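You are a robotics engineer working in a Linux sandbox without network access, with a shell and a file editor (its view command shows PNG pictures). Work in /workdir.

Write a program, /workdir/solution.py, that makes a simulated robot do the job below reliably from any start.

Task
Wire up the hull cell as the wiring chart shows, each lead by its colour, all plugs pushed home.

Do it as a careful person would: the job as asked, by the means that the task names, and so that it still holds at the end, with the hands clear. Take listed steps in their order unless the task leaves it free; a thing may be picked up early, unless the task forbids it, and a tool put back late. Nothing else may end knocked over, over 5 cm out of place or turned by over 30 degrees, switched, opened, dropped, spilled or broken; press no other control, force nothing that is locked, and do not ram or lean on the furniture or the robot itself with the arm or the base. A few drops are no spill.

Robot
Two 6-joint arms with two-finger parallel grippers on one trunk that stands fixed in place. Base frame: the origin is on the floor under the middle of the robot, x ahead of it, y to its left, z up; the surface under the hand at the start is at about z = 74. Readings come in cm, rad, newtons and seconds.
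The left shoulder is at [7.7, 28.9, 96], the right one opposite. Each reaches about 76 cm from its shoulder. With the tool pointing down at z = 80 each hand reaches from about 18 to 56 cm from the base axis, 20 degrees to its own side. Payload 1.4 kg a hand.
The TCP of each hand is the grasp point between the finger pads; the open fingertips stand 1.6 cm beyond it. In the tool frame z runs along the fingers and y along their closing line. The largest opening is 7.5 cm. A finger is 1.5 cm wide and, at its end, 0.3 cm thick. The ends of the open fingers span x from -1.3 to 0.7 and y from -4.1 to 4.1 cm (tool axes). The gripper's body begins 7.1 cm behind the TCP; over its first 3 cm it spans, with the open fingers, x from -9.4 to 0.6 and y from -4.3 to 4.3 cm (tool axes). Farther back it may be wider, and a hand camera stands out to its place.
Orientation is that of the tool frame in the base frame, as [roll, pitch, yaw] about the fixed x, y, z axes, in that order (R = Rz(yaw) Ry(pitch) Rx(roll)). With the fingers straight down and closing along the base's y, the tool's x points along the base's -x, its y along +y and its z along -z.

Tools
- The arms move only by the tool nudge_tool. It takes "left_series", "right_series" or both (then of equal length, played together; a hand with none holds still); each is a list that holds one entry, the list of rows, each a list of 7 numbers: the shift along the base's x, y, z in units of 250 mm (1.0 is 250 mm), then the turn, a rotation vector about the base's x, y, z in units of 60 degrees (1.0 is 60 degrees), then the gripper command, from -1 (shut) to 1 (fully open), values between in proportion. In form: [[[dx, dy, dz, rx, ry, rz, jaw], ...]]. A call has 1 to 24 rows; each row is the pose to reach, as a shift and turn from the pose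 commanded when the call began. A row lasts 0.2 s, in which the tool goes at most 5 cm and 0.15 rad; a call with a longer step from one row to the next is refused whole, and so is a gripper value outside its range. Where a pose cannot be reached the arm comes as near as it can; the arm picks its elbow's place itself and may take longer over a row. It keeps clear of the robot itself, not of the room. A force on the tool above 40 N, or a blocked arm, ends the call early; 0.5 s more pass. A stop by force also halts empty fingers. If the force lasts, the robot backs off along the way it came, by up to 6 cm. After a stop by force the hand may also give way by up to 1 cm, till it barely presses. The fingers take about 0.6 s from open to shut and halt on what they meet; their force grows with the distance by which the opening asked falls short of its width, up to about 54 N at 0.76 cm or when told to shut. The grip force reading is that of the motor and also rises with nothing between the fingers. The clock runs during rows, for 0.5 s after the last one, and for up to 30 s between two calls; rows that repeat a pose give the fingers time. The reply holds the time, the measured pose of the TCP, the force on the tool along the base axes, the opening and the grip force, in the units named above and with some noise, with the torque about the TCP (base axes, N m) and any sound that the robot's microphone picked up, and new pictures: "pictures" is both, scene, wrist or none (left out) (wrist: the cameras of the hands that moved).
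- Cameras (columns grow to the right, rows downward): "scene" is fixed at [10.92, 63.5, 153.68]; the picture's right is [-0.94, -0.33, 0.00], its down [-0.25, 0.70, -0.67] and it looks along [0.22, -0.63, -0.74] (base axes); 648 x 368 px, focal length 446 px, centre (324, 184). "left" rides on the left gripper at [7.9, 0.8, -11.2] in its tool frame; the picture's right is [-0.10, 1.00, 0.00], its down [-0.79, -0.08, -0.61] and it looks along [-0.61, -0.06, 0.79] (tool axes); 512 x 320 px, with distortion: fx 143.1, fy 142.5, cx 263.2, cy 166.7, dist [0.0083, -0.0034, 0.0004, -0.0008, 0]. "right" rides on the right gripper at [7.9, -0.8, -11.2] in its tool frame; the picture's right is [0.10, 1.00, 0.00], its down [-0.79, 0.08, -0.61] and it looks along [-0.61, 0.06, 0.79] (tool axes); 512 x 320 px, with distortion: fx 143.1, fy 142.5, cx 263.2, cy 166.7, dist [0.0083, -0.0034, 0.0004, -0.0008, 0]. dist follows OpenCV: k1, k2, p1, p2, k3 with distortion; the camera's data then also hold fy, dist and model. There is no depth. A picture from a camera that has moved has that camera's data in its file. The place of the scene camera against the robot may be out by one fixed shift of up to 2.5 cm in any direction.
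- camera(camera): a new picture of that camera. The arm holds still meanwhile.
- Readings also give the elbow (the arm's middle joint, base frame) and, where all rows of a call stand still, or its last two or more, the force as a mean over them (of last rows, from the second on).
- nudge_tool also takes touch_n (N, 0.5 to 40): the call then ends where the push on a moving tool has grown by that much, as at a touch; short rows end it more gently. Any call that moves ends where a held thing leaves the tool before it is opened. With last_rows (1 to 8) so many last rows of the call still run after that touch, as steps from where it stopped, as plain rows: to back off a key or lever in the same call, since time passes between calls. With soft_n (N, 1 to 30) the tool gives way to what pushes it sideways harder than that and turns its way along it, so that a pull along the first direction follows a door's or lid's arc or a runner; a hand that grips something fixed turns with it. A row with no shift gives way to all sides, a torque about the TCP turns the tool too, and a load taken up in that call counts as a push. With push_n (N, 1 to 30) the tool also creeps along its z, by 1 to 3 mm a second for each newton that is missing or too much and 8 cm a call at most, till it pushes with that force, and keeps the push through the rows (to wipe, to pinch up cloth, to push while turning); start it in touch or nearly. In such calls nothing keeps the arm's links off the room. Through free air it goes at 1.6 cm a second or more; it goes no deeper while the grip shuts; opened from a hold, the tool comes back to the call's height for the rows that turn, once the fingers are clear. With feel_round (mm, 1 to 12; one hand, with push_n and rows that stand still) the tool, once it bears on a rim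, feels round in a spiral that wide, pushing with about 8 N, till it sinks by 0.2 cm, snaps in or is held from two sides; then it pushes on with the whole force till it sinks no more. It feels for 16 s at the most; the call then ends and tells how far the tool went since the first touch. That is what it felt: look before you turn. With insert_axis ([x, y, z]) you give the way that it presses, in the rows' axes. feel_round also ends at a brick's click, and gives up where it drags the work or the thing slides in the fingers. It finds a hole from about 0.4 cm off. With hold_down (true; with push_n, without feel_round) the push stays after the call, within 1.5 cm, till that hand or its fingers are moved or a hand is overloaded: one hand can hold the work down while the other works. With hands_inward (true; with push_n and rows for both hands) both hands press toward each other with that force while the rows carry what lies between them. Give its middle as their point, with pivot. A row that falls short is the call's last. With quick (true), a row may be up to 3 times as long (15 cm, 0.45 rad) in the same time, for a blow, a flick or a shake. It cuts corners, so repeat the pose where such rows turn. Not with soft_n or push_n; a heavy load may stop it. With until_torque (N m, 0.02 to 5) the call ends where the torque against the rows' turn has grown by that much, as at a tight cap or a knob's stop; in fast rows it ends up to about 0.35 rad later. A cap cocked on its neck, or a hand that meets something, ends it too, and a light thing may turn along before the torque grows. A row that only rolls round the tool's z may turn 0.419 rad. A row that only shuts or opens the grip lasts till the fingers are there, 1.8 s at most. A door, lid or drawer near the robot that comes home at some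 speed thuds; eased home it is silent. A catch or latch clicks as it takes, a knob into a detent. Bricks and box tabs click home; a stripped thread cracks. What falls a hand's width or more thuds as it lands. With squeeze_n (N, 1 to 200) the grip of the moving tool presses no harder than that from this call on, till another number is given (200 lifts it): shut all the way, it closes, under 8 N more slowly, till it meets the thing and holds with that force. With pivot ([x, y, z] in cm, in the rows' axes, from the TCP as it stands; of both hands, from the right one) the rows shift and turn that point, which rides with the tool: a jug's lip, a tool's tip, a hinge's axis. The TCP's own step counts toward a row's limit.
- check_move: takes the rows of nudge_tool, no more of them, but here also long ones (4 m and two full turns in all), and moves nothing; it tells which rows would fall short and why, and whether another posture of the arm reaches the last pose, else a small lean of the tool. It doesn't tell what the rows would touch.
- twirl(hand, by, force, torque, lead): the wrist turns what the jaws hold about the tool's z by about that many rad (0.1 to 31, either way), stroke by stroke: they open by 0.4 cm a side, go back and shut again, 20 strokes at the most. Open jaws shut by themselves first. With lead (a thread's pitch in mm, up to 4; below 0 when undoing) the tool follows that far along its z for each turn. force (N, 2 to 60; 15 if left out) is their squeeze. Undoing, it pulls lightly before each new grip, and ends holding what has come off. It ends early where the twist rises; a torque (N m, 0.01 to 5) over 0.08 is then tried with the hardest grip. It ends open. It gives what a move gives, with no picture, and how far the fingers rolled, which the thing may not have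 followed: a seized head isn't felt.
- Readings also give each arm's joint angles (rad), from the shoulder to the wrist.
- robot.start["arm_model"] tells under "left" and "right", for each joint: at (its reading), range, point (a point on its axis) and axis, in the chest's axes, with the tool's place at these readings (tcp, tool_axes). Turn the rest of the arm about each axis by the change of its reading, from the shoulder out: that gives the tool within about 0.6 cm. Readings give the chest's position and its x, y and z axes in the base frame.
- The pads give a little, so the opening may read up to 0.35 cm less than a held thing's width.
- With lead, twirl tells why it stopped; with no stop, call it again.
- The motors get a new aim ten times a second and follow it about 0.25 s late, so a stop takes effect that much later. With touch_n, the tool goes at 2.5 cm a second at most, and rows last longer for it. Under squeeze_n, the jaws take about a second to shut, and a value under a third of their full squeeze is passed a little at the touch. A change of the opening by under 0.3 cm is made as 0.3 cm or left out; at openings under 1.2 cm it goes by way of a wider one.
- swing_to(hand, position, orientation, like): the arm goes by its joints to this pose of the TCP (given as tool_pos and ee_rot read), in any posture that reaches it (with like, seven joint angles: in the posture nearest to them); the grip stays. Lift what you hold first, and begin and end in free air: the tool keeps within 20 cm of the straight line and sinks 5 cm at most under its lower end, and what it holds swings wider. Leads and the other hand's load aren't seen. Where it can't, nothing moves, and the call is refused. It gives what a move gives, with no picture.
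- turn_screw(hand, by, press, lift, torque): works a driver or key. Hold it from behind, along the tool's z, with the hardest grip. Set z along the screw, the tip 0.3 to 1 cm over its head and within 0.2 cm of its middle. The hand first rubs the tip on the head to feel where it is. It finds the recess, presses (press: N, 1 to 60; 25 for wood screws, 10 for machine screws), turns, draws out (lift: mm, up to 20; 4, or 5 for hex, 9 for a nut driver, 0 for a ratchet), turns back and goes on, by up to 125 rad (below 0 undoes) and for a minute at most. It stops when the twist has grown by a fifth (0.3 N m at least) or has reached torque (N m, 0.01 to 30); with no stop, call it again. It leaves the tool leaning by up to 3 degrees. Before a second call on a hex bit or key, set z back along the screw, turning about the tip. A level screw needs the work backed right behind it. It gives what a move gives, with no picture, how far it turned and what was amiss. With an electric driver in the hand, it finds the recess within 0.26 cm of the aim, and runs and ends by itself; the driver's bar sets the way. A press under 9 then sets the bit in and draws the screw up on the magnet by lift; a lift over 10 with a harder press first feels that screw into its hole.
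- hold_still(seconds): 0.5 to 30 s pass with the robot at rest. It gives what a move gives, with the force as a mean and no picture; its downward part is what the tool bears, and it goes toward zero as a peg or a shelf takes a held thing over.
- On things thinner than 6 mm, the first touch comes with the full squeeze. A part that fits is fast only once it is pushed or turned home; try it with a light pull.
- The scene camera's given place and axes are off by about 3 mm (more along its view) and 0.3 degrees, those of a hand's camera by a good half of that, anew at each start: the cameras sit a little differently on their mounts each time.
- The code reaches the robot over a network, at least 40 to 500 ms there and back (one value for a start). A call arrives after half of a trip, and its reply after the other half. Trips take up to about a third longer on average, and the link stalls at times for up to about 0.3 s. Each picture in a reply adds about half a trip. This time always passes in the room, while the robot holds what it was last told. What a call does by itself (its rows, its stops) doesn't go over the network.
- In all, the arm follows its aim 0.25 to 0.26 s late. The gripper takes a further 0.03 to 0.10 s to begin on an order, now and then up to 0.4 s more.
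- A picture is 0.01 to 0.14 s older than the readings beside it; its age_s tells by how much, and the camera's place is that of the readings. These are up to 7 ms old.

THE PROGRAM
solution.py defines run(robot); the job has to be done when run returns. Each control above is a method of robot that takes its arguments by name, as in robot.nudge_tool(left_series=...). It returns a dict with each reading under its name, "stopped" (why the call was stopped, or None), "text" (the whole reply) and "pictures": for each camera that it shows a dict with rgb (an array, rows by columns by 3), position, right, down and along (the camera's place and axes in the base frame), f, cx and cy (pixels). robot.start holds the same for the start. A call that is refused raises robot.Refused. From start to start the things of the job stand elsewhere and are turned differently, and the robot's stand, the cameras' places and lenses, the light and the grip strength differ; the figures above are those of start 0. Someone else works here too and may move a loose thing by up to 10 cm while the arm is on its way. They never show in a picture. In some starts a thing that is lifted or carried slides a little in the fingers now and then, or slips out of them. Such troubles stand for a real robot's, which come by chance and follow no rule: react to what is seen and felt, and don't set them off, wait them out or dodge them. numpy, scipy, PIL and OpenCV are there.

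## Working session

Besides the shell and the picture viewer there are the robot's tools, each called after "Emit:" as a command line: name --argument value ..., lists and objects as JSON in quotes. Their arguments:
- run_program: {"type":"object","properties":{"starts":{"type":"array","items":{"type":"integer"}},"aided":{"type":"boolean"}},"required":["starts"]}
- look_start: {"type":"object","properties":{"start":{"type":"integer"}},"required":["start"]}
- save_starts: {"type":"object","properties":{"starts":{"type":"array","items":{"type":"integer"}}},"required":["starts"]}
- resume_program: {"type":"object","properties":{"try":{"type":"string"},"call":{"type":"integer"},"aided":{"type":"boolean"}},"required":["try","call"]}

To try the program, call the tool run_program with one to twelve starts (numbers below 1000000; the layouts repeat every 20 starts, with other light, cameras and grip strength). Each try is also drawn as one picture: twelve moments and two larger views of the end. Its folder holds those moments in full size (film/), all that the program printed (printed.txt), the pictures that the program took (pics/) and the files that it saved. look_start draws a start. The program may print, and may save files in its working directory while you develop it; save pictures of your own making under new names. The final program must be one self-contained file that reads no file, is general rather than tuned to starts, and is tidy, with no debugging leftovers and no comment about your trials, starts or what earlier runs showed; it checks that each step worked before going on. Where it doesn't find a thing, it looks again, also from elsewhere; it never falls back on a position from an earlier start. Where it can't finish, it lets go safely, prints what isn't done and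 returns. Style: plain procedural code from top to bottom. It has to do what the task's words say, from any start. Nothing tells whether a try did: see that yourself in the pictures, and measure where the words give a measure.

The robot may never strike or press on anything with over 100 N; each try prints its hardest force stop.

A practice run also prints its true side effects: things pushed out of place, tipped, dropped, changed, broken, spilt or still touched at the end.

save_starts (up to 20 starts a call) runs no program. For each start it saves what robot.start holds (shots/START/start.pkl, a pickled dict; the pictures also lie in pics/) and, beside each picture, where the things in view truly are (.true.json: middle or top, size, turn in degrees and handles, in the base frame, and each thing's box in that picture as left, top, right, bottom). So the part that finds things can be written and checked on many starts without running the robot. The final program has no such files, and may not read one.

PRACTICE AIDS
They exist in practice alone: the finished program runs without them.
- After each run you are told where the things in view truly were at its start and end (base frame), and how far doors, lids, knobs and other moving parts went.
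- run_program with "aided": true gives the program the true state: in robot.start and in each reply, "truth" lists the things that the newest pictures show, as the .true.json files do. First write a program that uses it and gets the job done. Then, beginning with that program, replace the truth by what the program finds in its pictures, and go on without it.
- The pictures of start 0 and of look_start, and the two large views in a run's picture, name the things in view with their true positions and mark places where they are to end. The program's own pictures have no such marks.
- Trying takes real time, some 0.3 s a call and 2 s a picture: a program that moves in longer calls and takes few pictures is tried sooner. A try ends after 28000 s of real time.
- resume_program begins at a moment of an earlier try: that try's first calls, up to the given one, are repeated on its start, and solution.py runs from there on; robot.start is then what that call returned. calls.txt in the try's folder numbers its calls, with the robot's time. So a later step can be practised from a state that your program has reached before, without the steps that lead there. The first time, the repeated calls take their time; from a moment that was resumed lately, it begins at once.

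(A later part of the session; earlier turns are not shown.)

```bash
cd /workdir && cat parts/h_plan.py parts/i_pick.py
```

```text
# ---------------------------------------------------------------- choosing what to do next

def new_grip(skew, tilt, lean, firm=False, back=False, high=0.0):
    """A way to take a plug. The closing fingers take out the skew; only a firm grip serves for plugging in."""
    return {"skew": skew * DEG, "tilt": tilt * DEG, "lean": lean * DEG, "firm": firm, "back": back, "high": high,
            "opening": 3.0 + abs(skew) / 25, "bite": 0.9 if firm else 0.0,
            "cost": (skew / 25) ** 2 + abs(lean) / 10 + (0 if firm else abs(tilt) / 40 + high)}


def firm_grips():
    return [new_grip(skew, 46, lean, True) for skew in (0, 12, -12, 25, -25) for lean in (0, 15, -15)]


def shifting_grips():
    return [new_grip(skew, tilt, lean, False, back, high)
            for skew in (0, 20, -20, 40, -40) for tilt in (0, 20, -15, -30, 40) for lean in (0, 15, -15, 30, -30)
            for back in (False, True) for high in ((0, 0.55) if lean == 0 else (0,))]


def grasp_pose(plug, grip):
    """The tool's pose with the fingertips astride the plug, and the plug's pose in the tool once they shut."""
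    spot, yaw = carry(plug, (-grip["bite"], 0, 0)), heading(plug) + grip["skew"]
    facing = yaw + np.pi * grip["back"]
    tool = hand_pose((0, 0, 0), facing, grip["tilt"], grip["lean"])
    tool = shifted(tool, spot - carry(tool, (-0.3, 0, 1.0)))
    lowest = carry(tool, np.vstack(finger_shape(2 * HALF)))[:, 2].min()
    leaning = turn((0, 0, facing)) @ turn((grip["lean"], 0, 0))
    tool = shifted(tool, leaning[:, 2] * (spot[2] - HALF + grip["high"] - lowest) / leaning[2, 2])
    taken = pose(spot, leaning @ turn((0, 0, yaw - facing)) @ turn((0, -np.arcsin(plug[2, 0]), 0)))
    return tool, inverse(tool) @ taken @ pose((grip["bite"], 0, 0))


def lifted(tool, height, ahead=0.0):
    """The tool's pose moved up and forward within the plane between the fingers."""
    onward = np.cross(tool[:3, 1], (0, 0, 1))
    onward /= np.linalg.norm(onward)
    return shifted(tool, ahead * onward + height * np.cross(onward, tool[:3, 1]))


def can_stand(job, hand, tools, gap, margin=0.7):
    """Whether the hand can take all these poses with ease and without touching anything."""
    boxes, joints = obstacles(job, hand)[:-1], None
    if any(clearance(tool, hand_points(gap), boxes) < margin for tool in tools):
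        return False
    for tool in tools:
        joints = joints_for(job, hand, tool, joints, 0.06)
        if joints is None or joints[2] < 0.35 or deck_gap(job, hand, joints) < 1:
            return False
    return True


def hover_pose(job, hand, plug, grip):
    """A pose from which the camera looks closely and steeply down on the plug; or None."""
    for share in (0.3, 0.65, 1):
        tool = lifted(grasp_pose(plug, dict(grip, tilt=share * grip["tilt"]))[0], 8, 2)
        if can_stand(job, hand, [tool], grip["opening"]):
            return tool
    return None


def other_things(plug, points):
    """How much there is of anything but the plug's own lead at each point, from 0 to 1; nan where it is hidden."""
    view = plug["view"]
    pixels = pixels_of(view, points)
    tone = np.max([sample(view["tone"][colour], pixels, np.nan) for colour in CHART if colour != plug["colour"]], axis=0)
    return np.where(outside(view["covers"], pixels) > 1, tone, np.nan)


def clutter(plug, grip):
    """How much of other things lies where the fingertips come down, from 0 to 1."""
    x, y, _ = carry(plug["pose"], (-grip["bite"], 0, 0))
    frame = flat_pose(x, y, TABLE + 0.4, heading(plug["pose"]) + grip["skew"])
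    zone = np.array(list(itertools.product(np.linspace(-1.5, 1.0, 8), np.linspace(0.9, grip["opening"] / 2 + 0.4, 6), [0])))
    worst = max(np.nan_to_num(other_things(plug, carry(frame, zone * (1, side, 1)))).mean() for side in (1, -1))
    return min(3 * worst, 1) * (0.3 if grip["high"] else 1)


def choose_grip(job, hand, plug, grips, margin=0.7):
    """The cheapest of the grips that the hand can manage, as a step; or None."""
    misses = [miss for miss in job["misses"] if miss["hand"] == hand and not miss["socket"] and is_same(miss["plug"], plug)]
    kinds = {(grip["skew"], grip["high"]): grip for grip in grips}
    mess = {kind: clutter(plug, grip) if "view" in plug else 0 for kind, grip in kinds.items()}
    costs = [grip["cost"] + 5 * mess[grip["skew"], grip["high"]]
             + sum(1 + (miss["grip"] == grip) for miss in misses if miss["grip"]["firm"] == grip["firm"]) for grip in grips]
    for k in np.argsort(costs, kind="stable"):
        tool = grasp_pose(plug["pose"], grips[k])[0]
        if can_stand(job, hand, [tool, lifted(tool, 5)], grips[k]["opening"], margin):
            hover = hover_pose(job, hand, plug["pose"], grips[k])
            if hover is not None:
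                return {"cost": costs[k], "hand": hand, "plug": plug, "grip": grips[k], "hover": hover, "socket": None}
    return None


def socket_cost(job, hand, socket):
    """How awkward it is for the hand to push a plug into the socket; None if it can't."""
    held = grasp_pose(flat_pose(0, 0, TABLE + HALF, 0), firm_grips()[0])[1]
    joints = None
    for place in ((-6.5, 0, 3), (-2.1, 0, -2), (1, 0, 0)):
        joints = joints_for(job, hand, seated_pose(job, socket) @ pose(place) @ inverse(held), joints, 0.1)
        if joints is None or joints[2] < 0.7:
            return None
    return 3 * max(1.3 - joints[2], 0) + 1.5 * sum((miss["hand"], miss["socket"]) == (hand, socket) for miss in job["misses"])


def socket_costs(job, colour):
    costs = {(hand, socket): socket_cost(job, hand, socket) for hand in HANDS for socket in free_sockets(job, colour)}
    return {key: cost for key, cost in costs.items() if cost is not None}


def crowding(job, plug, socket):
    """How near to the loops of the finished leads the lead's other plug will come to lie."""
    others = [other for other in job["loose"] if other["colour"] == plug["colour"] and other is not plug]
    span = [seated_pose(job, taken)[1, 3] for taken in job["plugged"]]
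    if not others or not span:
        return 0
    y, reach = seated_pose(job, socket)[1, 3], LEAD_LENGTH[plug["colour"]] - 6
    end = np.clip(others[0]["pose"][1, 3], y - reach, y + reach)
    return np.clip(8 - max(end - max(span), min(span) - end), 0, 12) / 5


def shove_risk(job, plug, spot, share):
    """How far the stiff cord may push the lead's other plug out of bounds when this one is carried to spot.

    That plug goes forward by up to the given share of what the two come nearer.
    """
    colour = plug["colour"]
    if anchor_of(job, colour) is not None:
        return 0
    behind = plug["pose"] @ flat_pose(-LEAD_LENGTH[colour], 0, 0, np.pi)
    others = [other["pose"] for other in job["loose"] if other["colour"] == colour and not is_same(other, plug)]
    other = min(others, key=lambda other: distance_between(other, behind), default=behind)
    push = share * max(distance_between(plug["pose"], other) - np.linalg.norm((spot - other[:3, 3])[:2]), 0)
    x, y, _ = carry(other, (push, 0, 0))
    return np.clip(max(max(job["edges"][0], 17) + 3 - x, job["edges"][1] + 3 - y, y - job["span"][1] - 6), 0, push)


def plugging_steps(job, plug, sockets, margin=0.7):
    """For each hand the best way to take the plug straight to a socket; sockets holds what each costs."""
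    steps, natural = [], free_sockets(job, plug["colour"])[0 if plug["pose"][1, 0] > 0 else -1]
    for hand in HANDS:
        costs = [(cost + 2.5 * (socket != natural), socket) for (by, socket), cost in sockets.items() if by == hand]
        step = choose_grip(job, hand, plug, firm_grips(), margin) if costs else None
        if step:
            steps.append(dict(step, socket=min(costs)[1], cost=step["cost"] + min(costs)[0], grip_cost=step["cost"]))
    return steps


def steps_for(job, plug, sockets):
    """The ways to plug it in or, where it can't be gripped well as it lies, to shift it first.

    A step without a hand stands for drawing it out by its cord.
    """
    steps = plugging_steps(job, plug, sockets)
    best = min(steps, key=lambda step: step["grip_cost"], default={"cost": 0, "grip_cost": np.inf})
    lead = job["leads"][plug["colour"]]
    price = 2.5 + lead["shifts"]
    if best["grip_cost"] > price:
        price += max(best["cost"] - best["grip_cost"], 0)
        shifts = [choose_grip(job, hand, plug, shifting_grips()) for hand in HANDS]
        steps += [dict(step, cost=step["cost"] + price) for step in shifts if step]
        if lead["tugs"] < 6:
            steps.append({"cost": price + 2.9 + 1.5 * lead["tugs"], "hand": None, "plug": plug, "socket": None})
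    return [dict(step, sockets=sockets) for step in steps]


def clearing_steps(job, step):
    """The ways to shift a plug that would lie under the step's socket or be buried by the lead's loop."""
    colour, steps = step["plug"]["colour"], []
    for plug in job["loose"] if step["socket"] else []:
        buried = plug["colour"] != colour and loop_gap(job, colour, plug["pose"]) < 4.5
        tries = sum(is_same(miss["plug"], plug) for miss in job["misses"]) + job["leads"][plug["colour"]]["shifts"]
        if plug is not step["plug"] and (buried or is_under(job, plug["pose"], step["socket"])) and tries < 4:
            steps += steps_for(job, plug, {})
    return steps


def loop_gap(job, colour, frame):
    """How far a plug lies from where the lead's loop will rest on the table once it is plugged in."""
    angles = np.linspace(0, np.pi, 21)[:, None]
    left, right = (carry(socket_pose(job["state"], socket), (-7 - 12 * np.sin(angles)) * (1, 0, 0)) for socket in CHART[colour])
    return np.linalg.norm((left + (right - left) * (1 - np.cos(angles)) / 2 - frame[:3, 3])[:, :2], axis=1).min()


def is_under(job, frame, socket):
    ahead, side, _ = carry(inverse(socket_pose(job["state"], socket)), frame[:3, 3])
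    return ahead > -9 and abs(side) < 5


def anchor_of(job, colour):
    """Where the cord leaves the lead's other plug if that is plugged in, or None."""
    taken = [socket for socket in CHART[colour] if socket in job["plugged"]]
    return carry(seated_pose(job, taken[0]), (-BODY - SLEEVE - 2, 0, 0)) if taken else None


def place_cost(job, plug, frame):
    """How poor a spot frame is for the plug: far off, crowded, or where a loop will come to lie."""
    colour, move = plug["colour"], frame[:3, 3] - plug["pose"][:3, 3]
    anchor = anchor_of(job, colour)
    if anchor is not None and np.linalg.norm(carry(frame, (-6, 0, 0)) - anchor) > LEAD_LENGTH[colour] - 9:
        return np.inf
    if np.linalg.norm(move) < 4 or any(is_under(job, frame, socket) for socket in SOCKETS):
        return np.inf
    patch = np.stack(np.meshgrid(np.linspace(-3, 3, 9), np.linspace(-3, 3, 9), -0.4), -1).reshape(-1, 3)
    cost = 20 * np.nan_to_num(other_things(plug, carry(frame, patch)), nan=0.05).mean()
    cost += 4 * shove_risk(job, plug, frame[:3, 3], 1)
    cord = np.linspace(carry(frame, (2, 0, 0)), carry(plug["pose"], (-18, 0, 0)), 12)
    cost += sum(max(5 - np.linalg.norm(cord - other["pose"][:3, 3], axis=1).min(), 0) for other in job["loose"] if other is not plug)
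    for other in CHART:
        if other != colour and (job["order"].index(other) < job["order"].index(colour) or anchor_of(job, other) is not None):
            cost += np.clip(8 - loop_gap(job, other, frame), 0, 8) / 1.5
    return cost + (np.linalg.norm(move) + max(-move @ plug["pose"][:3, 0], 0) + 2 * max(move[0], 0)) / 10


def place_for(job, step):
    """The tool's pose for laying the plug on a clear spot, if possible one where it can be gripped firmly."""
    hand, plug, grip = step["hand"], step["plug"], step["grip"]
    sockets, places, best = socket_costs(job, plug["colour"]), [], (np.inf, None)
    (near, right), (low, high) = job["edges"], job["span"]
    for x, y in itertools.product(np.arange(max(near + 5, 24), 49, 3), np.arange(max(right + 6, low), min(high, 33), 3)):
        for swing in (0, 30, -30, 60, -60, 90, -90) if abs(y - plug["pose"][1, 3]) < 27 else ():
            frame = flat_pose(x, y, TABLE + HALF, heading(plug["pose"]) + swing * DEG)
            places.append((place_cost(job, plug, frame) + abs(swing) / 90, frame))
    for cost, frame in sorted(places, key=lambda place: place[0])[:400]:
        tool = grasp_pose(frame @ flat_pose(0, 0, 0, -grip["skew"]), grip)[0]
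        if cost < best[0] and can_stand(job, hand, [tool, lifted(tool, 7)], grip["opening"], 1.5):
            steps = plugging_steps(job, {"colour": plug["colour"], "pose": frame}, sockets, 2.5)
            cost += min([0.5 * step["grip_cost"] for step in steps], default=3 + abs(frame[0, 3] - 33) / 5)
            best = min(best, (cost, tool), key=lambda entry: entry[0])
    if best[1] is None:
        raise Trouble("there is no place for the plug")
    return best[1]


def leads_in_order(job):
    """The unfinished leads. One that is begun comes first; one that keeps failing has to wait."""
    def rank(colour):
        return sum(miss["plug"]["colour"] == colour for miss in job["misses"]) // 5, len(free_sockets(job, colour))

    return sorted((colour for colour in job["order"] if free_sockets(job, colour)), key=rank)


def is_cornered(job, plug):
    """Whether the plug lies so near a device, the deck or the edge that moving its cord might take it out of reach."""
    spot, tries = plug["pose"][:3, 3], sum(is_same(miss["plug"], plug) for miss in job["misses"])
    room = min(spot[0] - max(job["edges"][0] - 1, 15), *(box_distance(spot, box) for box in device_boxes(job)))
    return tries + job["leads"][plug["colour"]]["tugs"] < 3 and room < 6


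def plan(job):
    """The next step: a plug, a hand, a grip and, unless it is only to be shifted, a socket. None if there is none."""
    for colour in leads_in_order(job):
        sockets, steps = socket_costs(job, colour), []
        for plug in job["loose"]:
            for step in steps_for(job, plug, sockets) if plug["colour"] == colour else []:
                step["cost"] += 10 * max(0.7 - plug["share"], 0) + (crowding(job, plug, step["socket"]) if step["socket"] else 1)
                if step["socket"]:
                    step["cost"] += min(shove_risk(job, plug, carry(seated_pose(job, step["socket"]), (-9, 0, 0)), 0.6), 4)
                steps.append(step)
        steps = [step for step in steps if is_cornered(job, step["plug"])] or steps
        if steps:
            best = min(steps, key=lambda step: step["cost"])
            return min(clearing_steps(job, best), key=lambda step: step["cost"], default=best)
    return None


# ---------------------------------------------------------------- picking a plug up and putting it down

def touch_down(job, hand, tool):
    """Lower the fingertips gently from just above till they rest on the table."""
    arm = job["arms"][hand]
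    joints = joints_for(job, hand, tool, arm["joints"], 0)
    if joints is None:
        raise Trouble("a pose is out of reach")
    with contextlib.suppress(Trouble):    # a stop means that they are there
        shake(job, hand, joints + arm["droop"], 17, 14)


def hover(job, step):
    hand = step["hand"]
    park(job, OTHER[hand])
    job["arms"][hand]["opening"] = step["grip"]["opening"]
    if distance_between(tool_pose(job, hand), step["hover"]) > 4:
        rise(job, hand)
    travel(job, hand, step["hover"])


def go_to_plug(job, step):
    """See the plug from close by. Returns the step as it is best done then, or None if the plug isn't there."""
    hand, plug = step["hand"], step["plug"]
    hover(job, step)
    forget(job, plug)
    found = [other for other in note_plugs(job, look(job, hand)) if other["colour"] == plug["colour"]]
    if not any(is_same(other, plug) for other in found):
        job["decoys"].append(plug)
    near = min(found, key=lambda other: other["range"], default=None)
    if near is None or near["range"] > CLOSE:
        return None
    steps = steps_for(job, near, step["sockets"])
    best = min(steps, key=lambda step: step["cost"] + 1.5 * (step["hand"] != hand), default=None)
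    if best is None or best["hand"] != hand:
        raise Trouble("this hand can't take the plug well")
    return best


def see_lying(job, hand, plug):
    """The plug's pose as seen with the fingertips just above it."""
    view = without_shadows(look(job, hand))
    shifts = itertools.product([0], np.arange(-0.9, 0.91, 0.3), np.arange(-0.6, 0.61, 0.3))
    start = best_start(view, plug["colour"], plug["pose"], shifts, view["covers"])
    close = fit_plug(view, plug["colour"], start, plug["doubt"] + doubt(0.1, 0.3, 0.25, 0.02, 0.02, 0.03), view["covers"])
    note("close", close and (close["share"], (inverse(plug["pose"]) @ close["pose"])[:3, 3], close["pose"][:3, 3]))
    if close is None or close["share"] < 0.35:
        forget(job, plug)
        raise Trouble("the plug isn't where it was")
    return close["pose"]


def take_hold(job, hand, colour, grip, tail):
    """Note that the hand holds a lead: by its plug, or by the cord with that much of it beyond the fingers."""
    job["arms"][hand]["held"] = {"colour": colour, "grip": grip, "anchor": anchor_of(job, colour), "tail": tail,
                                 "range": LEAD_LENGTH[colour] - 4 - tail, "from": tool_pose(job, hand)}
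    job["leads"][colour]["looks"], job["views"] = 0, []


def pick(job, step):
    """Take the plug that the hand hovers over, and lift it."""
    hand, plug, grip = step["hand"], step["plug"], step["grip"]
    arm, tool = job["arms"][hand], grasp_pose(plug["pose"], grip)[0]
    above = 2.0 + grip["opening"] / 2 * abs(np.sin(grip["lean"]))
    arm["opening"] = grip["opening"]
    travel(job, hand, lifted(tool, 5))
    slide(job, hand, lifted(tool, above + 0.2))
    tool, held = grasp_pose(see_lying(job, hand, plug), grip)
    settle(job, hand, lifted(tool, above), 0.3)
    touch_down(job, hand, lifted(tool, 0.0 if grip["high"] else -0.25))
    error = difference(tool, tool_pose(job, hand))[:3]
    set_fingers(job, hand, 0)
    forget(job, plug)
    say("gripped", error, arm["gap"], job["reply"][hand + "_grip_force"])
    if not 1.0 < arm["gap"] < (1.43 if grip["firm"] else 1.75 if grip["lean"] else 1.5):
        set_fingers(job, hand, grip["opening"])
        raise Trouble("the fingers didn't shut on the plug alone")
    take_hold(job, hand, plug["colour"], held @ pose(error @ (tool @ held)[:3, :3] * (1, 0, 0.7)), 0)
    rise(job, hand, 83 if grip["firm"] else 81)
    check_hold(job, hand)


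def check_hold(job, hand):
    arm = job["arms"][hand]
    if arm["gap"] < 0.9 and not arm["held"]["tail"]:
        raise Trouble("the plug has slipped out")


def see_held(job, view):
    """Measure how the held plug sits in the fingers."""
    held = job["arms"][view["hand"]]["held"]
    frame, fits = view["tool"] @ held["grip"], []
    start = best_start(view, held["colour"], frame, [(0, 0, lift) for lift in np.arange(-0.9, 0.61, 0.15)], [])
    across = 0.01 if held["colour"] == "black" else 0.06    # black doesn't show against the fingers
    for pitch in np.array([0, 8, -8, 16, -16]) * DEG:
        fit = fit_plug(view, held["colour"], start @ pose((0, 0, 0), turn((0, pitch, 0))), doubt(0.1, across, 0.2, 0.02, 0.015, 0.01), [])
        if fit:
            fits.append((fit["share"] - abs(pitch), fit["pose"]))
    if not fits:
        raise Trouble("the held plug is not to be seen")
    change = inverse(frame) @ max(fits, key=lambda fit: fit[0])[1]
    say("held", np.array([fit[0] for fit in fits]), change[:3, 3], turn_vector(change[:3, :3]) / DEG)
    held["grip"] = held["grip"] @ change


def put_down(job, hand, tool):
    """Lay what is held on the table with the hand at this pose."""
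    arm = job["arms"][hand]
    travel(job, hand, lifted(tool, 5))
    check_hold(job, hand)
    slide(job, hand, lifted(tool, 1.8))
    touch_down(job, hand, lifted(tool, 0.1))
    set_fingers(job, hand, 3.2)
    expect_plug(job, arm["held"]["colour"], tool[:3, 3])
    arm["held"] = None
    slide(job, hand, lifted(tool, 9))
    note_plugs(job, look(job, hand))
```

```bash
cd /workdir && cat parts/i_tug.py parts/j_insert.py
```

```text
# ---------------------------------------------------------------- drawing a plug out by its cord

def toward(stretch, spot):
    """The stretch of cord, turned to point along the cord toward spot."""
    backward = carry(inverse(stretch["pose"]), spot)[0] < 0
    return dict(stretch, pose=stretch["pose"] @ flat_pose(0, 0, 0, np.pi * backward))


def other_end(job, colour, plug):
    """Where the lead's other end is, or else the middle of the table."""
    others = [other["pose"][:3, 3] for other in job["loose"] if other["colour"] == colour and other is not plug]
    return next(spot for spot in (anchor_of(job, colour), *others, np.array([35, 0, TABLE])) if spot is not None)


def cord_end(stretches, start):
    """Where a plug that is not to be seen probably lies: beyond where its cord from start was last seen."""
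    last = max(stretches, key=lambda stretch: np.linalg.norm(stretch["pose"][:3, 3] - start))
    return carry(toward(last, start)["pose"], (-10, 0, 0))


def cord_step(job, stretches, end):
    """The best way to take hold of the cord not far from its end; or None."""
    grips, steps = [grip for grip in shifting_grips() if not grip["skew"] and not grip["high"]], []
    spots = [plug["pose"][:3, 3] for plug in job["loose"]] + [end]
    for stretch in sorted(stretches, key=lambda stretch: np.linalg.norm(stretch["pose"][:3, 3] - end)):
        tail, *gaps = (np.linalg.norm(stretch["pose"][:3, 3] - spot) for spot in [end] + spots)
        fresh = all(distance_between(stretch["pose"], step["plug"]["pose"]) > 1.4 for step in steps)
        if tail < 32 and min(gaps) > 5.5 and fresh:
            choices = [choose_grip(job, hand, toward(stretch, end), grips, 1.5) for hand in HANDS]
            steps += [dict(step, cost=step["cost"] + tail / 3) for step in choices if step]
    return min(steps, key=lambda step: step["cost"], default=None)


def trailing(start, goal, end):
    """The pose in which the plug at end comes to lie when its cord is drawn from start to goal."""
    tail = np.linalg.norm(end - start)
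    for spot in np.linspace(start, goal, 12):
        end = spot + (end - spot) * min(tail / np.linalg.norm(end - spot), 1)
    return flat_pose(*end[:2], TABLE + HALF, np.arctan2(*(end - goal)[1::-1]))


def cord_place(job, step, end):
    """The tool's pose to which the cord is to be drawn, and where that leaves its plug."""
    start, colour, places = step["plug"]["pose"][:3, 3], step["plug"]["colour"], []
    anchor, tail, (near, right) = anchor_of(job, colour), np.linalg.norm(end - start), job["edges"]
    for x, y in itertools.product(np.arange(max(near + 5, 24), 49, 3), np.arange(right + 6, min(job["span"][1], 33), 3)):
        move = np.array([x - start[0], y - start[1], 0])
        frame, lying = shifted(step["plug"]["pose"], move), trailing(start, start + move, end)
        slack = anchor is None or np.linalg.norm(start + move - anchor) < max(
            LEAD_LENGTH[colour] - 6 - 1.3 * tail, np.linalg.norm(start - anchor))
        if slack and move @ (end - start) < 0 and np.linalg.norm(move) < 28 and np.linalg.norm(lying[:3, 3] - end) > 4:
            cost = abs(lying[0, 3] - 32) + max(right + 10 - lying[1, 3], lying[1, 3] - 33, 0) + np.linalg.norm(move) / 5
            cost += 3 * sum(is_under(job, place, socket) for place in (frame, lying) for socket in SOCKETS)
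            places.append((cost + 3 * shove_risk(job, step["plug"], start + move, 1), frame, lying))
    grips = [dict(step["grip"], lean=share * step["grip"]["lean"], tilt=share * step["grip"]["tilt"]) for share in (0, 0.5, 1)]
    for (_, frame, lying), grip in itertools.product(sorted(places, key=lambda place: place[0]), grips):
        tool = grasp_pose(frame, grip)[0]
        if can_stand(job, step["hand"], [tool, lifted(tool, 7)], step["grip"]["opening"], 1.5):
            return tool, lying
    raise Trouble("there is no room to draw the cord")


def draw_cord(job, step, end):
    """Grip the cord, draw it to a clear place and lay it down."""
    hand, grip, colour, frame = step["hand"], step["grip"], step["plug"]["colour"], step["plug"]["pose"]
    hover(job, step)
    frames = [stretch["pose"] for stretch in cords_in(job, without_shadows(look(job, hand)), colour)]
    near = min(frames, key=lambda other: distance_between(other, frame), default=None)
    if near is None or distance_between(near, frame) > 3:
        raise Trouble("the cord isn't where it was")
    frame[:3, 3] -= near[:3, 1] * carry(inverse(near), frame[:3, 3])[1]
    (tool, held), (goal, lying) = grasp_pose(frame, grip), cord_place(job, step, end)
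    travel(job, hand, lifted(tool, 5))
    settle(job, hand, lifted(tool, 2.8), 0.3)
    touch_down(job, hand, lifted(tool, -0.25))
    set_fingers(job, hand, 0)
    say("cord gripped", job["arms"][hand]["gap"], goal[:2, 3], lying[:2, 3])
    take_hold(job, hand, colour, held, 1.3 * np.linalg.norm(end - frame[:3, 3]))
    job["loose"] = [plug for plug in job["loose"] if plug["colour"] != colour or np.linalg.norm(plug["pose"][:3, 3] - end) > 8]
    rise(job, hand, 80)
    put_down(job, hand, goal)
    expect_plug(job, colour, lying[:3, 3])


def tug(job, colour, plug):
    """Draw a plug into the open that can't be gripped where it lies or, given as None, can't be seen."""
    job["leads"][colour]["tugs"] += 1
    start = other_end(job, colour, plug)
    end = plug["pose"][:3, 3] if plug else GROUND[job["leads"][colour]["chance"].argmax()]
    for share in (0.25, 0.6):
        look_over(job, ground_near(end + share * (start - end)))
        if not plug and not is_missing(job, colour):
            return
        stretches = [stretch for view in job["views"][-8:] for stretch in cords_in(job, view, colour)]
        end = cord_end(stretches, start) if stretches and not plug else end
        step = cord_step(job, stretches, end)
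        say("TUG", colour, end, len(stretches), step and (step["hand"], step["plug"]["pose"][:2, 3], step["cost"]))
        if step:
            try:
                draw_cord(job, step, end)
            except Trouble as trouble:
                say("TROUBLE", trouble)
                job["misses"].append(step)
                free_hand(job, step["hand"])
            return


# ---------------------------------------------------------------- pushing a plug home

# Pitch and yaw about the pin, in degrees, that are tried when a plug wedges in its socket.
TWISTS = [(0, 0), (2.5, 0), (-2.5, 0), (0, 2.2), (0, -2.2), (5, 0), (-5, 0),
          (2.5, 2.2), (2.5, -2.2), (-2.5, -2.2), (-2.5, 2.2), (0, 4.4), (0, -4.4)]


def plugging_pose(job, hand, socket, place, twist=(0, 0)):
    """The tool's pose when the held plug lies along the socket's axis, at place from its seat."""
    tip = pose((BODY + PIN, 0, 0))
    plug = seated_pose(job, socket) @ tip @ pose(place, turn(np.r_[0, twist] * DEG)) @ inverse(tip)
    return plug @ inverse(job["arms"][hand]["held"]["grip"])


def pin_place(job, hand, socket):
    """How far the held plug's pin is from where it is when seated, in the device's axes."""
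    plug = inverse(seated_pose(job, socket)) @ tool_pose(job, hand) @ job["arms"][hand]["held"]["grip"]
    return carry(plug, (BODY + PIN, 0, 0)) - (BODY + PIN, 0, 0)


def press(job, hand, socket, place, force, rows=12, twist=(0, 0)):
    """Aim the joints so that with the pin at place they give just that force, and the plug stays straight."""
    arm = job["arms"][hand]
    joints = joints_for(job, hand, plugging_pose(job, hand, socket, place, twist), arm["joints"], 0)
    if joints is not None:
        tool, slope = jacobian(arm, joints)
        force = seated_pose(job, socket)[:3, :3] @ force
        lever = carry(tool @ arm["held"]["grip"], (BODY, 0, 0)) - tool[:3, 3]
        torque = slope.T @ np.r_[force, np.cross(lever, force)] / 100
        with contextlib.suppress(Trouble):    # a stop only ends this push
            shake(job, hand, joints + arm["droop"] + torque / STIFFNESS, rows, 2)
    check_hold(job, hand)
    return pin_place(job, hand, socket)


def standing_back(job, hand, socket, side, height):
    """The tool's pose with the pin some way before the socket, as far as the robot's deck leaves room."""
    for back in (6.4, 5.5, 4.7, 4.0, 3.4):
        tool = plugging_pose(job, hand, socket, (-back, side, height))
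        joints = joints_for(job, hand, tool, margin=-0.1)
        if clearance(tool, hand_points(2 * HALF), [SLAB]) > 1.2 and (joints is None or deck_gap(job, hand, joints) > 1.2):
            break
    return tool


def stand_before(job, hand, socket, side, height):
    if distance_between(tool_pose(job, hand), standing_back(job, hand, socket, side, height)) > 2:
        travel(job, hand, standing_back(job, hand, socket, side, max(height, 3)))
    slide(job, hand, standing_back(job, hand, socket, side, height))
    check_hold(job, hand)


def line_up(job, hand, socket):
    """Bring the pin just before the socket, seeing both in one picture on the way."""
    device, sighted = SOCKETS[socket][0], False
    if np.linalg.norm(pin_place(job, hand, socket)) < 3:
        slide(job, hand, standing_back(job, hand, socket, 0, 0))
    stand_before(job, hand, socket, 0, -0.5)
    for side, height in ((0, -0.5), (7, 7), (-7, 7), (4, 12), (-4, 12), (0, -1.7)):
        with contextlib.suppress(Trouble):    # another place will do
            stand_before(job, hand, socket, side, height)
        check_hold(job, hand)
        view = look(job, hand)
        track_device(job, view, device)
        see_held(job, view)
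        sighted |= sockets_seen(view, device) > 1
        say("sighted", side, height, sockets_seen(view, device), np.sqrt(np.diag(job["covariance"])[device_part(device)]) / (1, 1, DEG))
        if sighted and is_known(job, device):
            break
    if not sighted:
        raise Trouble("the socket is not to be seen")
    stand_before(job, hand, socket, 0, -0.5)
    settle(job, hand, plugging_pose(job, hand, socket, (-PIN - 1.2, 0, -2.0)), 0.5)
    view = look(job, hand)
    see_held(job, view)
    say("lined up", socket in view["sighting"][3], len(view["sighting"][3]))
    settle(job, hand, plugging_pose(job, hand, socket, (-PIN - 1.0, 0, 0)), 0.25)


def likeliest_spot(tried, spread):
    """Where the hole most likely is, given where the pin has stood on the panel."""
    spots = np.array(list(itertools.product(np.arange(-0.7, 0.71, 0.05), repeat=2)))
    chance = np.exp(-0.5 * ((spots / spread) ** 2).sum(1))
    for spot in tried:
        chance *= 1 - 0.9 * np.exp(-0.5 * ((spots - spot) ** 2).sum(1) / 0.15 ** 2)
    return spots[chance.argmax()]


def has_snapped(job):
    return any("snap" in sound for sound in job["sounds"])


def find_hole(job, hand, socket):
    """Rub the pin lightly over the panel till a firmer push makes it sink in.

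    Returns how deep the panel's face lies, and whether the pin is in.
    """
    tried, depths, target, lead, face = [], [], np.zeros(2), np.zeros(2), np.inf
    place = press(job, hand, socket, (0.3 - PIN, 0, 0), (1, 0, 0))
    for _ in range(12):
        lead = np.clip(lead + 0.6 * (target - place[1:]), -0.6, 0.6)
        place = press(job, hand, socket, (place[0] + 0.2, *(target + lead)), (1, 0, 0))
        pushed = press(job, hand, socket, place + (0.2, 0, 0), (12, 0, -3), 8)
        face = min(face, place[0])
        note("rub", target, lead, place, pushed)
        sunk = pushed[0] > min(face + 0.55, np.median(depths or [np.inf]) + 0.3)
        stuck = len(depths) > 1 and min(pushed[0], *depths[-2:]) > face + 0.3 and np.abs(place[1:] - tried[-2]).max() < 0.1
        if sunk or stuck or has_snapped(job):
            say("entered", len(tried), place, pushed)
            return face, True
        tried.append(place[1:])
        depths.append(pushed[0])
        target = likeliest_spot(tried, 0.2)
    return face, False


def push_home(job, hand, socket, face):
    """Push till the plug snaps in. Where it wedges, ease off, turn it a little about the pin and push again.

    Bearing down as well keeps a light device from sliding.
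    """
    rounds = [((0, 0), (17, 21, 24))] + [(twist, (24,)) for twist in TWISTS[1:]] + [(twist, (28,)) for twist in TWISTS[:5]]
    place = pin_place(job, hand, socket)
    for twist, forces in rounds:
        if len(forces) == 1:
            place = press(job, hand, socket, place, (4, 0, 0), 7, twist)
        depth = place[0]
        for force in forces:
            if has_snapped(job):
                return
            depth = press(job, hand, socket, (depth + 0.2, *place[1:]), (force, 0, -10), 6, twist)[0]
            say("push", twist, force, depth - face, "SNAP" * has_snapped(job))
            if not 0.55 < depth - face < 2.4 or has_snapped(job):
                return
        place = np.r_[depth - 0.2, place[1:]]


def draw_out(job, hand, socket, face):
    """Work the pin out of the socket without dragging the device along. Whether it is out."""
    place = pin_place(job, hand, socket)
    for force, twist in itertools.product(((-6, 0, 1.5), (-10, 0, -3)), TWISTS):
        if place[0] < face - 0.3:
            return True
        place = press(job, hand, socket, place - (0.3, 0, 0), force, 7, twist)
        say("pull", twist, force, place[0] - face)
    return False


def plug_in(job, hand, socket):
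    """Carry the held plug to the socket, push it home and let go of it."""
    for _ in range(2):
        line_up(job, hand, socket)
        job["sounds"] = []
        face, entered = find_hole(job, hand, socket)
        if entered:
            push_home(job, hand, socket, face)
        say("snap" if has_snapped(job) else "NO snap", entered)
        place = press(job, hand, socket, pin_place(job, hand, socket) - (0.3, 0, 0), (0, 0, 0), 6)
        slid = max(place[0] - face - PIN - 0.2, 0)
        say("slid", place[0] - face)
        loosen_device(job, SOCKETS[socket][0], 0.1 + slid, (0.7 + 5 * slid + 2 * (not has_snapped(job))) * DEG)
        if has_snapped(job) or not draw_out(job, hand, socket, face):
            job["plugged"].add(socket)
            job["wedged"] |= set() if has_snapped(job) else {socket}
            job["arms"][hand]["held"] = None
            set_fingers(job, hand, 3.0)
            slide(job, hand, shifted(tool_pose(job, hand), seated_pose(job, socket)[:3, :3] @ (-3, 0, 5)))
            return
    raise Trouble("the plug won't go in")
```

```bash
cd /workdir && cat parts/f_motion.py parts/g_survey.py
```

```text
# ---------------------------------------------------------------- moving

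class Trouble(Exception):
    """A step didn't work."""


def joints_for(job, hand, goal, near=None, margin=0.04):
    """The readings at which the tool truly is at goal, or None if it is out of reach."""
    arm, errors = job["arms"][hand], job["state"][arm_part(hand)]
    offsets = errors[:6] + arm["slack"]
    if near is None:
        away = goal[:3, 3] - 15 * goal[:3, 2] - arm["points"][0]
        near = np.array([-SIDE[hand] * np.arctan2(away[1], away[0]), 0.6, 1.2, 0.6, np.pi / 2, 0]) - offsets
    joints = solve(arm, shifted(goal, -errors[6:]), near + offsets)
    if joints is None or (joints - offsets < arm["low"] + margin).any() or (joints - offsets > arm["high"] - margin).any():
        return None
    return joints - offsets


def pose_at(job, hand, joints):
    return true_pose(job, hand, joints + job["arms"][hand]["slack"], job["state"])


@functools.cache
def hand_points(gap):
    """Points all over the fingers, the gripper's body, the wrist and the camera, in the tool frame."""
    gap, shares = max(gap, 2 * HALF), np.linspace(0, 1, 6)[:, None]
    fingers = [a + shares * (b - a) for part in finger_shape(gap) for a, b in itertools.combinations(part, 2)]
    body = list(itertools.product(np.linspace(-9.4, 0.6, 5), np.linspace(-4.6, 4.6, 5), (-7.1, -10.1)))
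    wrist = [circle(z, 3.8, 8)[:, ::-1] - (4.4, 0, 0) for z in (-13, -17, -21)]
    camera = list(itertools.product((4.5, 7.2, 9.9), (-2, 0, 2), (-10.3, -13.3)))
    return np.vstack(fingers + [body, camera] + wrist)


def obstacles(job, hand):
    """Boxes that a hand has to keep out of."""
    plugs = [(seated_pose(job, socket), (-BODY - SLEEVE - 1, -HALF, -HALF), (BODY, HALF, HALF))
             for socket in job["plugged"]]
    other = (tool_pose(job, OTHER[hand]), (-10, -5, -24), (10, 5, 2))
    return device_boxes(job) + plugs + [SLAB, other]


def clearance(tool, points, boxes):
    return min(box_distance(carry(tool, points), box).min() for box in boxes)


def deck_gap(job, hand, joints):
    """The hand's distance from the deck as the robot reckons it; the robot won't go where there is none."""
    return clearance(forward(job["arms"][hand], joints)[0], hand_points(2 * HALF), [SLAB])


def line_to(job, hand, start, goal, joints, margin=0.02):
    """Joint angles along a straight line of the tool, or None."""
    step = difference(goal, start)
    count = int(max(np.linalg.norm(step[:3]) / 2, np.linalg.norm(step[3:]) / 0.1)) + 1
    path = []
    for share in np.arange(1, count + 1) / count:
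        joints = joints_for(job, hand, between(start, goal, share), joints, margin)
        if joints is None:
            return None
        path.append(joints)
    return path


def sweep_to(job, hand, start, goal):
    """Joint angles along a straight line of the joints."""
    count = int(np.abs(goal - start).sum() / 0.08) + 1
    return list(start + (goal - start) * (np.arange(1, count + 1) / count)[:, None])


def route(job, hand, goal, room):
    """A short path to goal that leaves room to everything known and doesn't stretch the held lead."""
    arm, start = job["arms"][hand], tool_pose(job, hand)
    end = joints_for(job, hand, goal, margin=0.02)
    if end is None:
        return None
    points, boxes, held = hand_points(arm["opening"]), obstacles(job, hand), arm["held"]
    if held:
        points = np.vstack([points, carry(held["grip"], [(x, 0, -HALF) for x in (-BODY, BODY, BODY + PIN)])])
    ends = [(frame[:3, 3], clearance(frame, points, boxes), carry(frame, points)[:, 2].min() - TABLE)
            for frame in (start, goal)]
    least_gap = min(0.7, deck_gap(job, hand, arm["joints"]) - 0.1)

    def is_clear(path):
        for joints in path or []:
            tool = pose_at(job, hand, joints)
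            if deck_gap(job, hand, joints) < least_gap:
                return False
            gain = [0.15 * np.linalg.norm(tool[:3, 3] - place) - 0.2 for place, _, _ in ends]
            if clearance(tool, points, boxes) < min(room, ends[0][1] + gain[0], ends[1][1] + gain[1]):
                return False
            if carry(tool, points)[:, 2].min() - TABLE < min(6.0, ends[0][2] + gain[0], ends[1][2] + gain[1]):
                return False
            if held and held["anchor"] is not None:
                if np.linalg.norm(tool[:3, 3] - held["anchor"]) > max(held["range"], *(
                        np.linalg.norm(place - held["anchor"]) + 1 for place, _, _ in ends)):
                    return False
        return path is not None

    path = line_to(job, hand, start, goal, arm["joints"])
    if is_clear(path):
        return path
    for height, inward in itertools.product((0, 84, 88, 93, 99, 105), (0, 0.5, 1)):
        ways = [shifted(frame, (inward * (30 - frame[0, 3]), 0, max(height - frame[2, 3], 0))) for frame in (start, goal)]
        rise = line_to(job, hand, start, ways[0], arm["joints"], 0)
        fall = line_to(job, hand, goal, ways[1], end, 0)
        if is_clear(rise) and is_clear(fall):
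            for across in (line_to(job, hand, *ways, rise[-1]), sweep_to(job, hand, rise[-1], fall[-1])):
                if is_clear(across):
                    return rise + across + fall[::-1] + [end]
    return None


def nudge(job, hand, steps):
    """Send rows given as shifts and rotation vectors from the pose now commanded."""
    jaw = job["arms"][hand]["opening"] / 3.75 - 1
    rows = [[*map(float, step[:3] / 25), *map(float, step[3:] / (60 * DEG)), float(np.clip(jaw, -1, 1))] for step in steps]
    try:
        take_in(job, job["robot"].nudge_tool(**{hand + "_series": [rows]}))
    except job["robot"].Refused as refusal:
        raise Trouble("a move was refused: " + str(refusal)) from refusal
    why = job["reply"]["stopped"] or next((key for key in job["reply"] if "out of reach" in key), None)
    if why:
        job["arms"][hand]["aim"] = job["arms"][hand]["joints"]
        raise Trouble(str(why))


def drive(job, hand, aims):
    """Give the joints these aims one after another."""
    arm = job["arms"][hand]
    aims = list(np.clip(aims, arm["low"] + 0.025, arm["high"] - 0.025))
    rows, frames = [arm["aim"]], [forward(arm, arm["aim"])[0]]
    for aim in aims + aims[-1:]:
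        step, last = difference(forward(arm, aim)[0], frames[-1]), rows[-1]
        count = int(max(np.linalg.norm(step[:3]) / 4.5, np.linalg.norm(step[3:]) / 0.135,
                        abs(aim[2] - last[2]) / (0.03 + 0.04 * aim[2] ** 2))) + 1    # a stretched arm swings easily
        rows += [last + (aim - last) * k / count for k in range(1, count + 1)]
        frames += [forward(arm, row)[0] for row in rows[-count:]]
    for first in range(0, len(rows) - 1, 24):
        nudge(job, hand, [difference(frame, frames[first]) for frame in frames[first + 1:first + 25]])
    arm["aim"] = aims[-1]


def follow(job, hand, path):
    """Run along joint angles; each joint is aimed past its goal by what friction and play will take."""
    arm = job["arms"][hand]
    aims, joints, lead = [], arm["joints"] + arm["lash"], np.clip(arm["aim"] - arm["joints"], -FRICTION, FRICTION)
    for goal in path:
        moves = np.abs(goal - joints) > 0.0015
        lead = np.where(moves, np.sign(goal - joints) * (FRICTION + BACKLASH), lead)
        joints = np.where(moves, goal, joints)
        aims.append(joints + lead)
    drive(job, hand, aims)
    note("lag", hand, (arm["aim"] - arm["joints"]) * 1e3)


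def slide(job, hand, goal):
    """Go in a straight line, as far as it is in reach."""
    start = tool_pose(job, hand)
    for share in (1, 0.8, 0.6, 0.4):
        path = line_to(job, hand, start, between(start, goal, share), job["arms"][hand]["joints"], 0)
        if path is not None:
            return follow(job, hand, path)
    return None


def travel(job, hand, goal):
    path = route(job, hand, goal, 2.0) or route(job, hand, goal, 1.0) or route(job, hand, goal, 0.2)
    if path is None:
        raise Trouble("there is no clear way")
    follow(job, hand, path)
    job["arms"][hand]["droop"] *= 0.5
    if distance_between(tool_pose(job, hand), goal) > 3:
        raise Trouble("the hand didn't get there")


def shake(job, hand, middle, rows, ramp):
    """Aim at middle with a slight, dying shake that frees the joints of their friction.

    The joints swing against one another, so that the tool itself hardly does.
    """
    arm, count = job["arms"][hand], np.arange(rows)
    slope = jacobian(arm, middle)[1][:3] * [[1], [1], [2]]
    swings = [FRICTION * (first, 1, *rest) for first, *rest in itertools.product((1, -1), repeat=5)]
    swing = min(swings, key=lambda swing: np.linalg.norm(slope @ swing))
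    shares, sizes = np.minimum((count + 1) / ramp, 1), np.linspace(3.0, 0.4, rows) * (-1) ** count
    drive(job, hand, [arm["aim"] + (middle - arm["aim"]) * share + size * swing for share, size in zip(shares, sizes)] + [middle])


def settle(job, hand, goal, tolerance):
    """Bring the tool exactly to a nearby goal in free air, and learn how far the joints droop there."""
    arm = job["arms"][hand]
    joints = joints_for(job, hand, goal, arm["joints"], 0)
    if joints is None:
        raise Trouble("a pose is out of reach")
    if distance_between(tool_pose(job, hand), goal) > 3:
        slide(job, hand, goal)
    for _ in range(3):
        shake(job, hand, joints + arm["droop"], 13, 4)
        arm["droop"] = np.clip(arm["droop"] + 0.6 * (joints - arm["joints"]), -2 * FRICTION, 2 * FRICTION)
        note("settle", hand, difference(goal, tool_pose(job, hand))[:3], arm["droop"] * 1e3)
        if distance_between(tool_pose(job, hand), goal) < tolerance:
            return
    if distance_between(tool_pose(job, hand), goal) > 1:
        raise Trouble("the hand didn't get there")


def set_fingers(job, hand, opening):
    job["arms"][hand]["opening"] = opening
    nudge(job, hand, [np.zeros(6)] * 3)


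def look(job, hand, search=()):
    """Take a picture with a hand's camera, and learn from the sockets that it shows."""
    if job["arms"][hand]["joints"][2] < 1.3:
        take_in(job, job["robot"].hold_still(seconds=0.8))
    view = job["view"] = new_view(job, hand, job["robot"].camera(camera=hand)["pictures"][hand])
    sight_sockets(job, view, search)
    seen(job, view)
    return view


# ---------------------------------------------------------------- getting to know the bench

def rise(job, hand, height=84.0):
    """Lift the hand, slanting away from what stands close by."""
    tool, boxes = tool_pose(job, hand), obstacles(job, hand)
    points, up = hand_points(job["arms"][hand]["opening"]), height - tool[2, 3]
    if up > 1.5:
        goals = [shifted(tool, (slant * up, 0, up)) for slant in (0, 0.4, -0.4, 0.8, -0.8)]
        slide(job, hand, max(goals, key=lambda goal: min(
            [1.5] + [clearance(between(tool, goal, share), points, boxes) for share in (0.3, 0.6, 1)])))


def park(job, hand):
    if SIDE[hand] * tool_pose(job, hand)[1, 3] < 40 or tool_pose(job, hand)[2, 3] < 97:
        rise(job, hand)
        travel(job, hand, hand_pose((27, 44 * SIDE[hand], 101), -20 * DEG * SIDE[hand]))


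def look_from(job, hand, goal, search=()):
    """The view from goal, or None if the hand can't get there."""
    try:
        park(job, OTHER[hand])
        rise(job, hand)
        job["arms"][hand]["opening"] = 7.5
        travel(job, hand, goal)
    except Trouble as trouble:
        note("look_from", trouble)
        return None
    return look(job, hand, search)


def survey(job):
    """Find the devices, and by the sight of their sockets from many postures how the arms truly stand."""
    prior, covariance, sightings = job["state"].copy(), job["covariance"], []
    for hand in HANDS:
        offsets = []
        for x, y, z, yaw, tilt in ((30, 12, 94, 0, 45), (32, -10, 94, -10, 40), (32, 0, 96, -30, 25),
                                   (34, 16, 94, 25, 35), (35, 14, 85, -25, 45), (35, -6, 85, 0, 45),
                                   (32, -14, 88, -55, 40)):
            view = look_from(job, hand, hand_pose((x, y * SIDE[hand], z), yaw * SIDE[hand] * DEG, tilt * DEG), DEVICES)
            if view:
                sightings.append(view["sighting"])
                offsets.append(finger_offset(view))
        offset = np.median([offset for offset in offsets if offset is not None] or [0])
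        job["arms"][hand]["mount"] = shifted(job["arms"][hand]["mount"], (0, -offset, 0))
        note("mount", offset, offsets)
    if len(job["found"]) < len(DEVICES):
        raise Trouble("a device is not to be seen")
    absorb(job, sightings, np.r_[prior[:18], job["state"][18:]], covariance)


def edges_in(job, view):
    """The x and the y at which the light table top gives way to the darker floor, toward the robot and on the right."""
    xs, ys = np.arange(40, 12, -0.5), np.arange(5, -55, -0.5)
    spots = np.stack(np.meshgrid(xs, ys, TABLE, indexing="ij"), -1)[:, :, 0]
    bright = sample(cv2.morphologyEx(view["bright"], cv2.MORPH_CLOSE, np.ones((13, 13))), pixels_of(view, spots))
    bright, edges = np.ma.array(bright, mask=~in_sight(job, view, spots, 70)), []
    for lines, places in ((bright[:, ys > -20].T, xs), (bright[xs > 25], ys)):
        fall = np.r_[np.ma.median(lines[:, 4:] / (lines[:, :-4] + 0.01), axis=0).filled(1), 0]
        first = np.argmax(fall < 0.72)
        edges.append(places[first + 2 + np.argmin(fall[first:first + 5])])
    return edges


def find_edges(job):
    for y in (-12, -18, -6):
        view = look_from(job, "right", hand_pose((31, y, 90), -80 * DEG))
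        if view:
            job["edges"] = edges_in(job, view)
            say("edges", job["edges"])
            note_plugs(job, view)
            return


def is_missing(job, colour):
    return len(free_sockets(job, colour)) > sum(plug["colour"] == colour for plug in job["loose"])


def hand_for(job, y):
    """The hand to look with at y: the one that is at work, if it reaches so far."""
    hand = min(HANDS, key=lambda hand: tool_pose(job, hand)[2, 3])
    return hand if SIDE[hand] * y > -12 else OTHER[hand]


def look_over(job, chance):
    """Look from where most is to be seen of the ground, each spot of which counts by its chance."""
    view, options = dict(job["view"], gap=7.5), []
    chance = chance * np.where(is_on_table(job, GROUND), 1, 0.01)
    for station in itertools.product(range(28, 47, 6), range(-32, 49, 8), (0, 45, -45, 85, -85)):
        tool = hand_pose((*station[:2], 85), station[2] * DEG)
        view.update(tool=tool, camera=tool @ job["arms"][view["hand"]]["mount"])
        gain = chance[in_sight(job, dict(view, covers=hand_covers(view)), GROUND, 30)].sum()
        gain /= 1 + job["stations"][-12:].count(station)
        options += [(gain / (50 + distance_between(tool, tool_pose(job, hand))), station, hand, tool) for hand in HANDS]
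    options = (option for option in sorted(options, key=lambda option: -option[0])
               if can_stand(job, option[2], [option[3]], 7.5, 3))
    for _, station, hand, tool in itertools.islice(options, 4):
        job["stations"].append(station)
        view = look_from(job, hand, tool)
        if view:
            note_plugs(job, view)
            return


def search(job, colours):
    """Take one more look for plugs of these colours."""
    leads = [job["leads"][colour] for colour in colours]
    look_over(job, sum(lead["chance"] / lead["chance"].sum() for lead in leads))
    for lead in leads:
        lead["looks"] += 1
```

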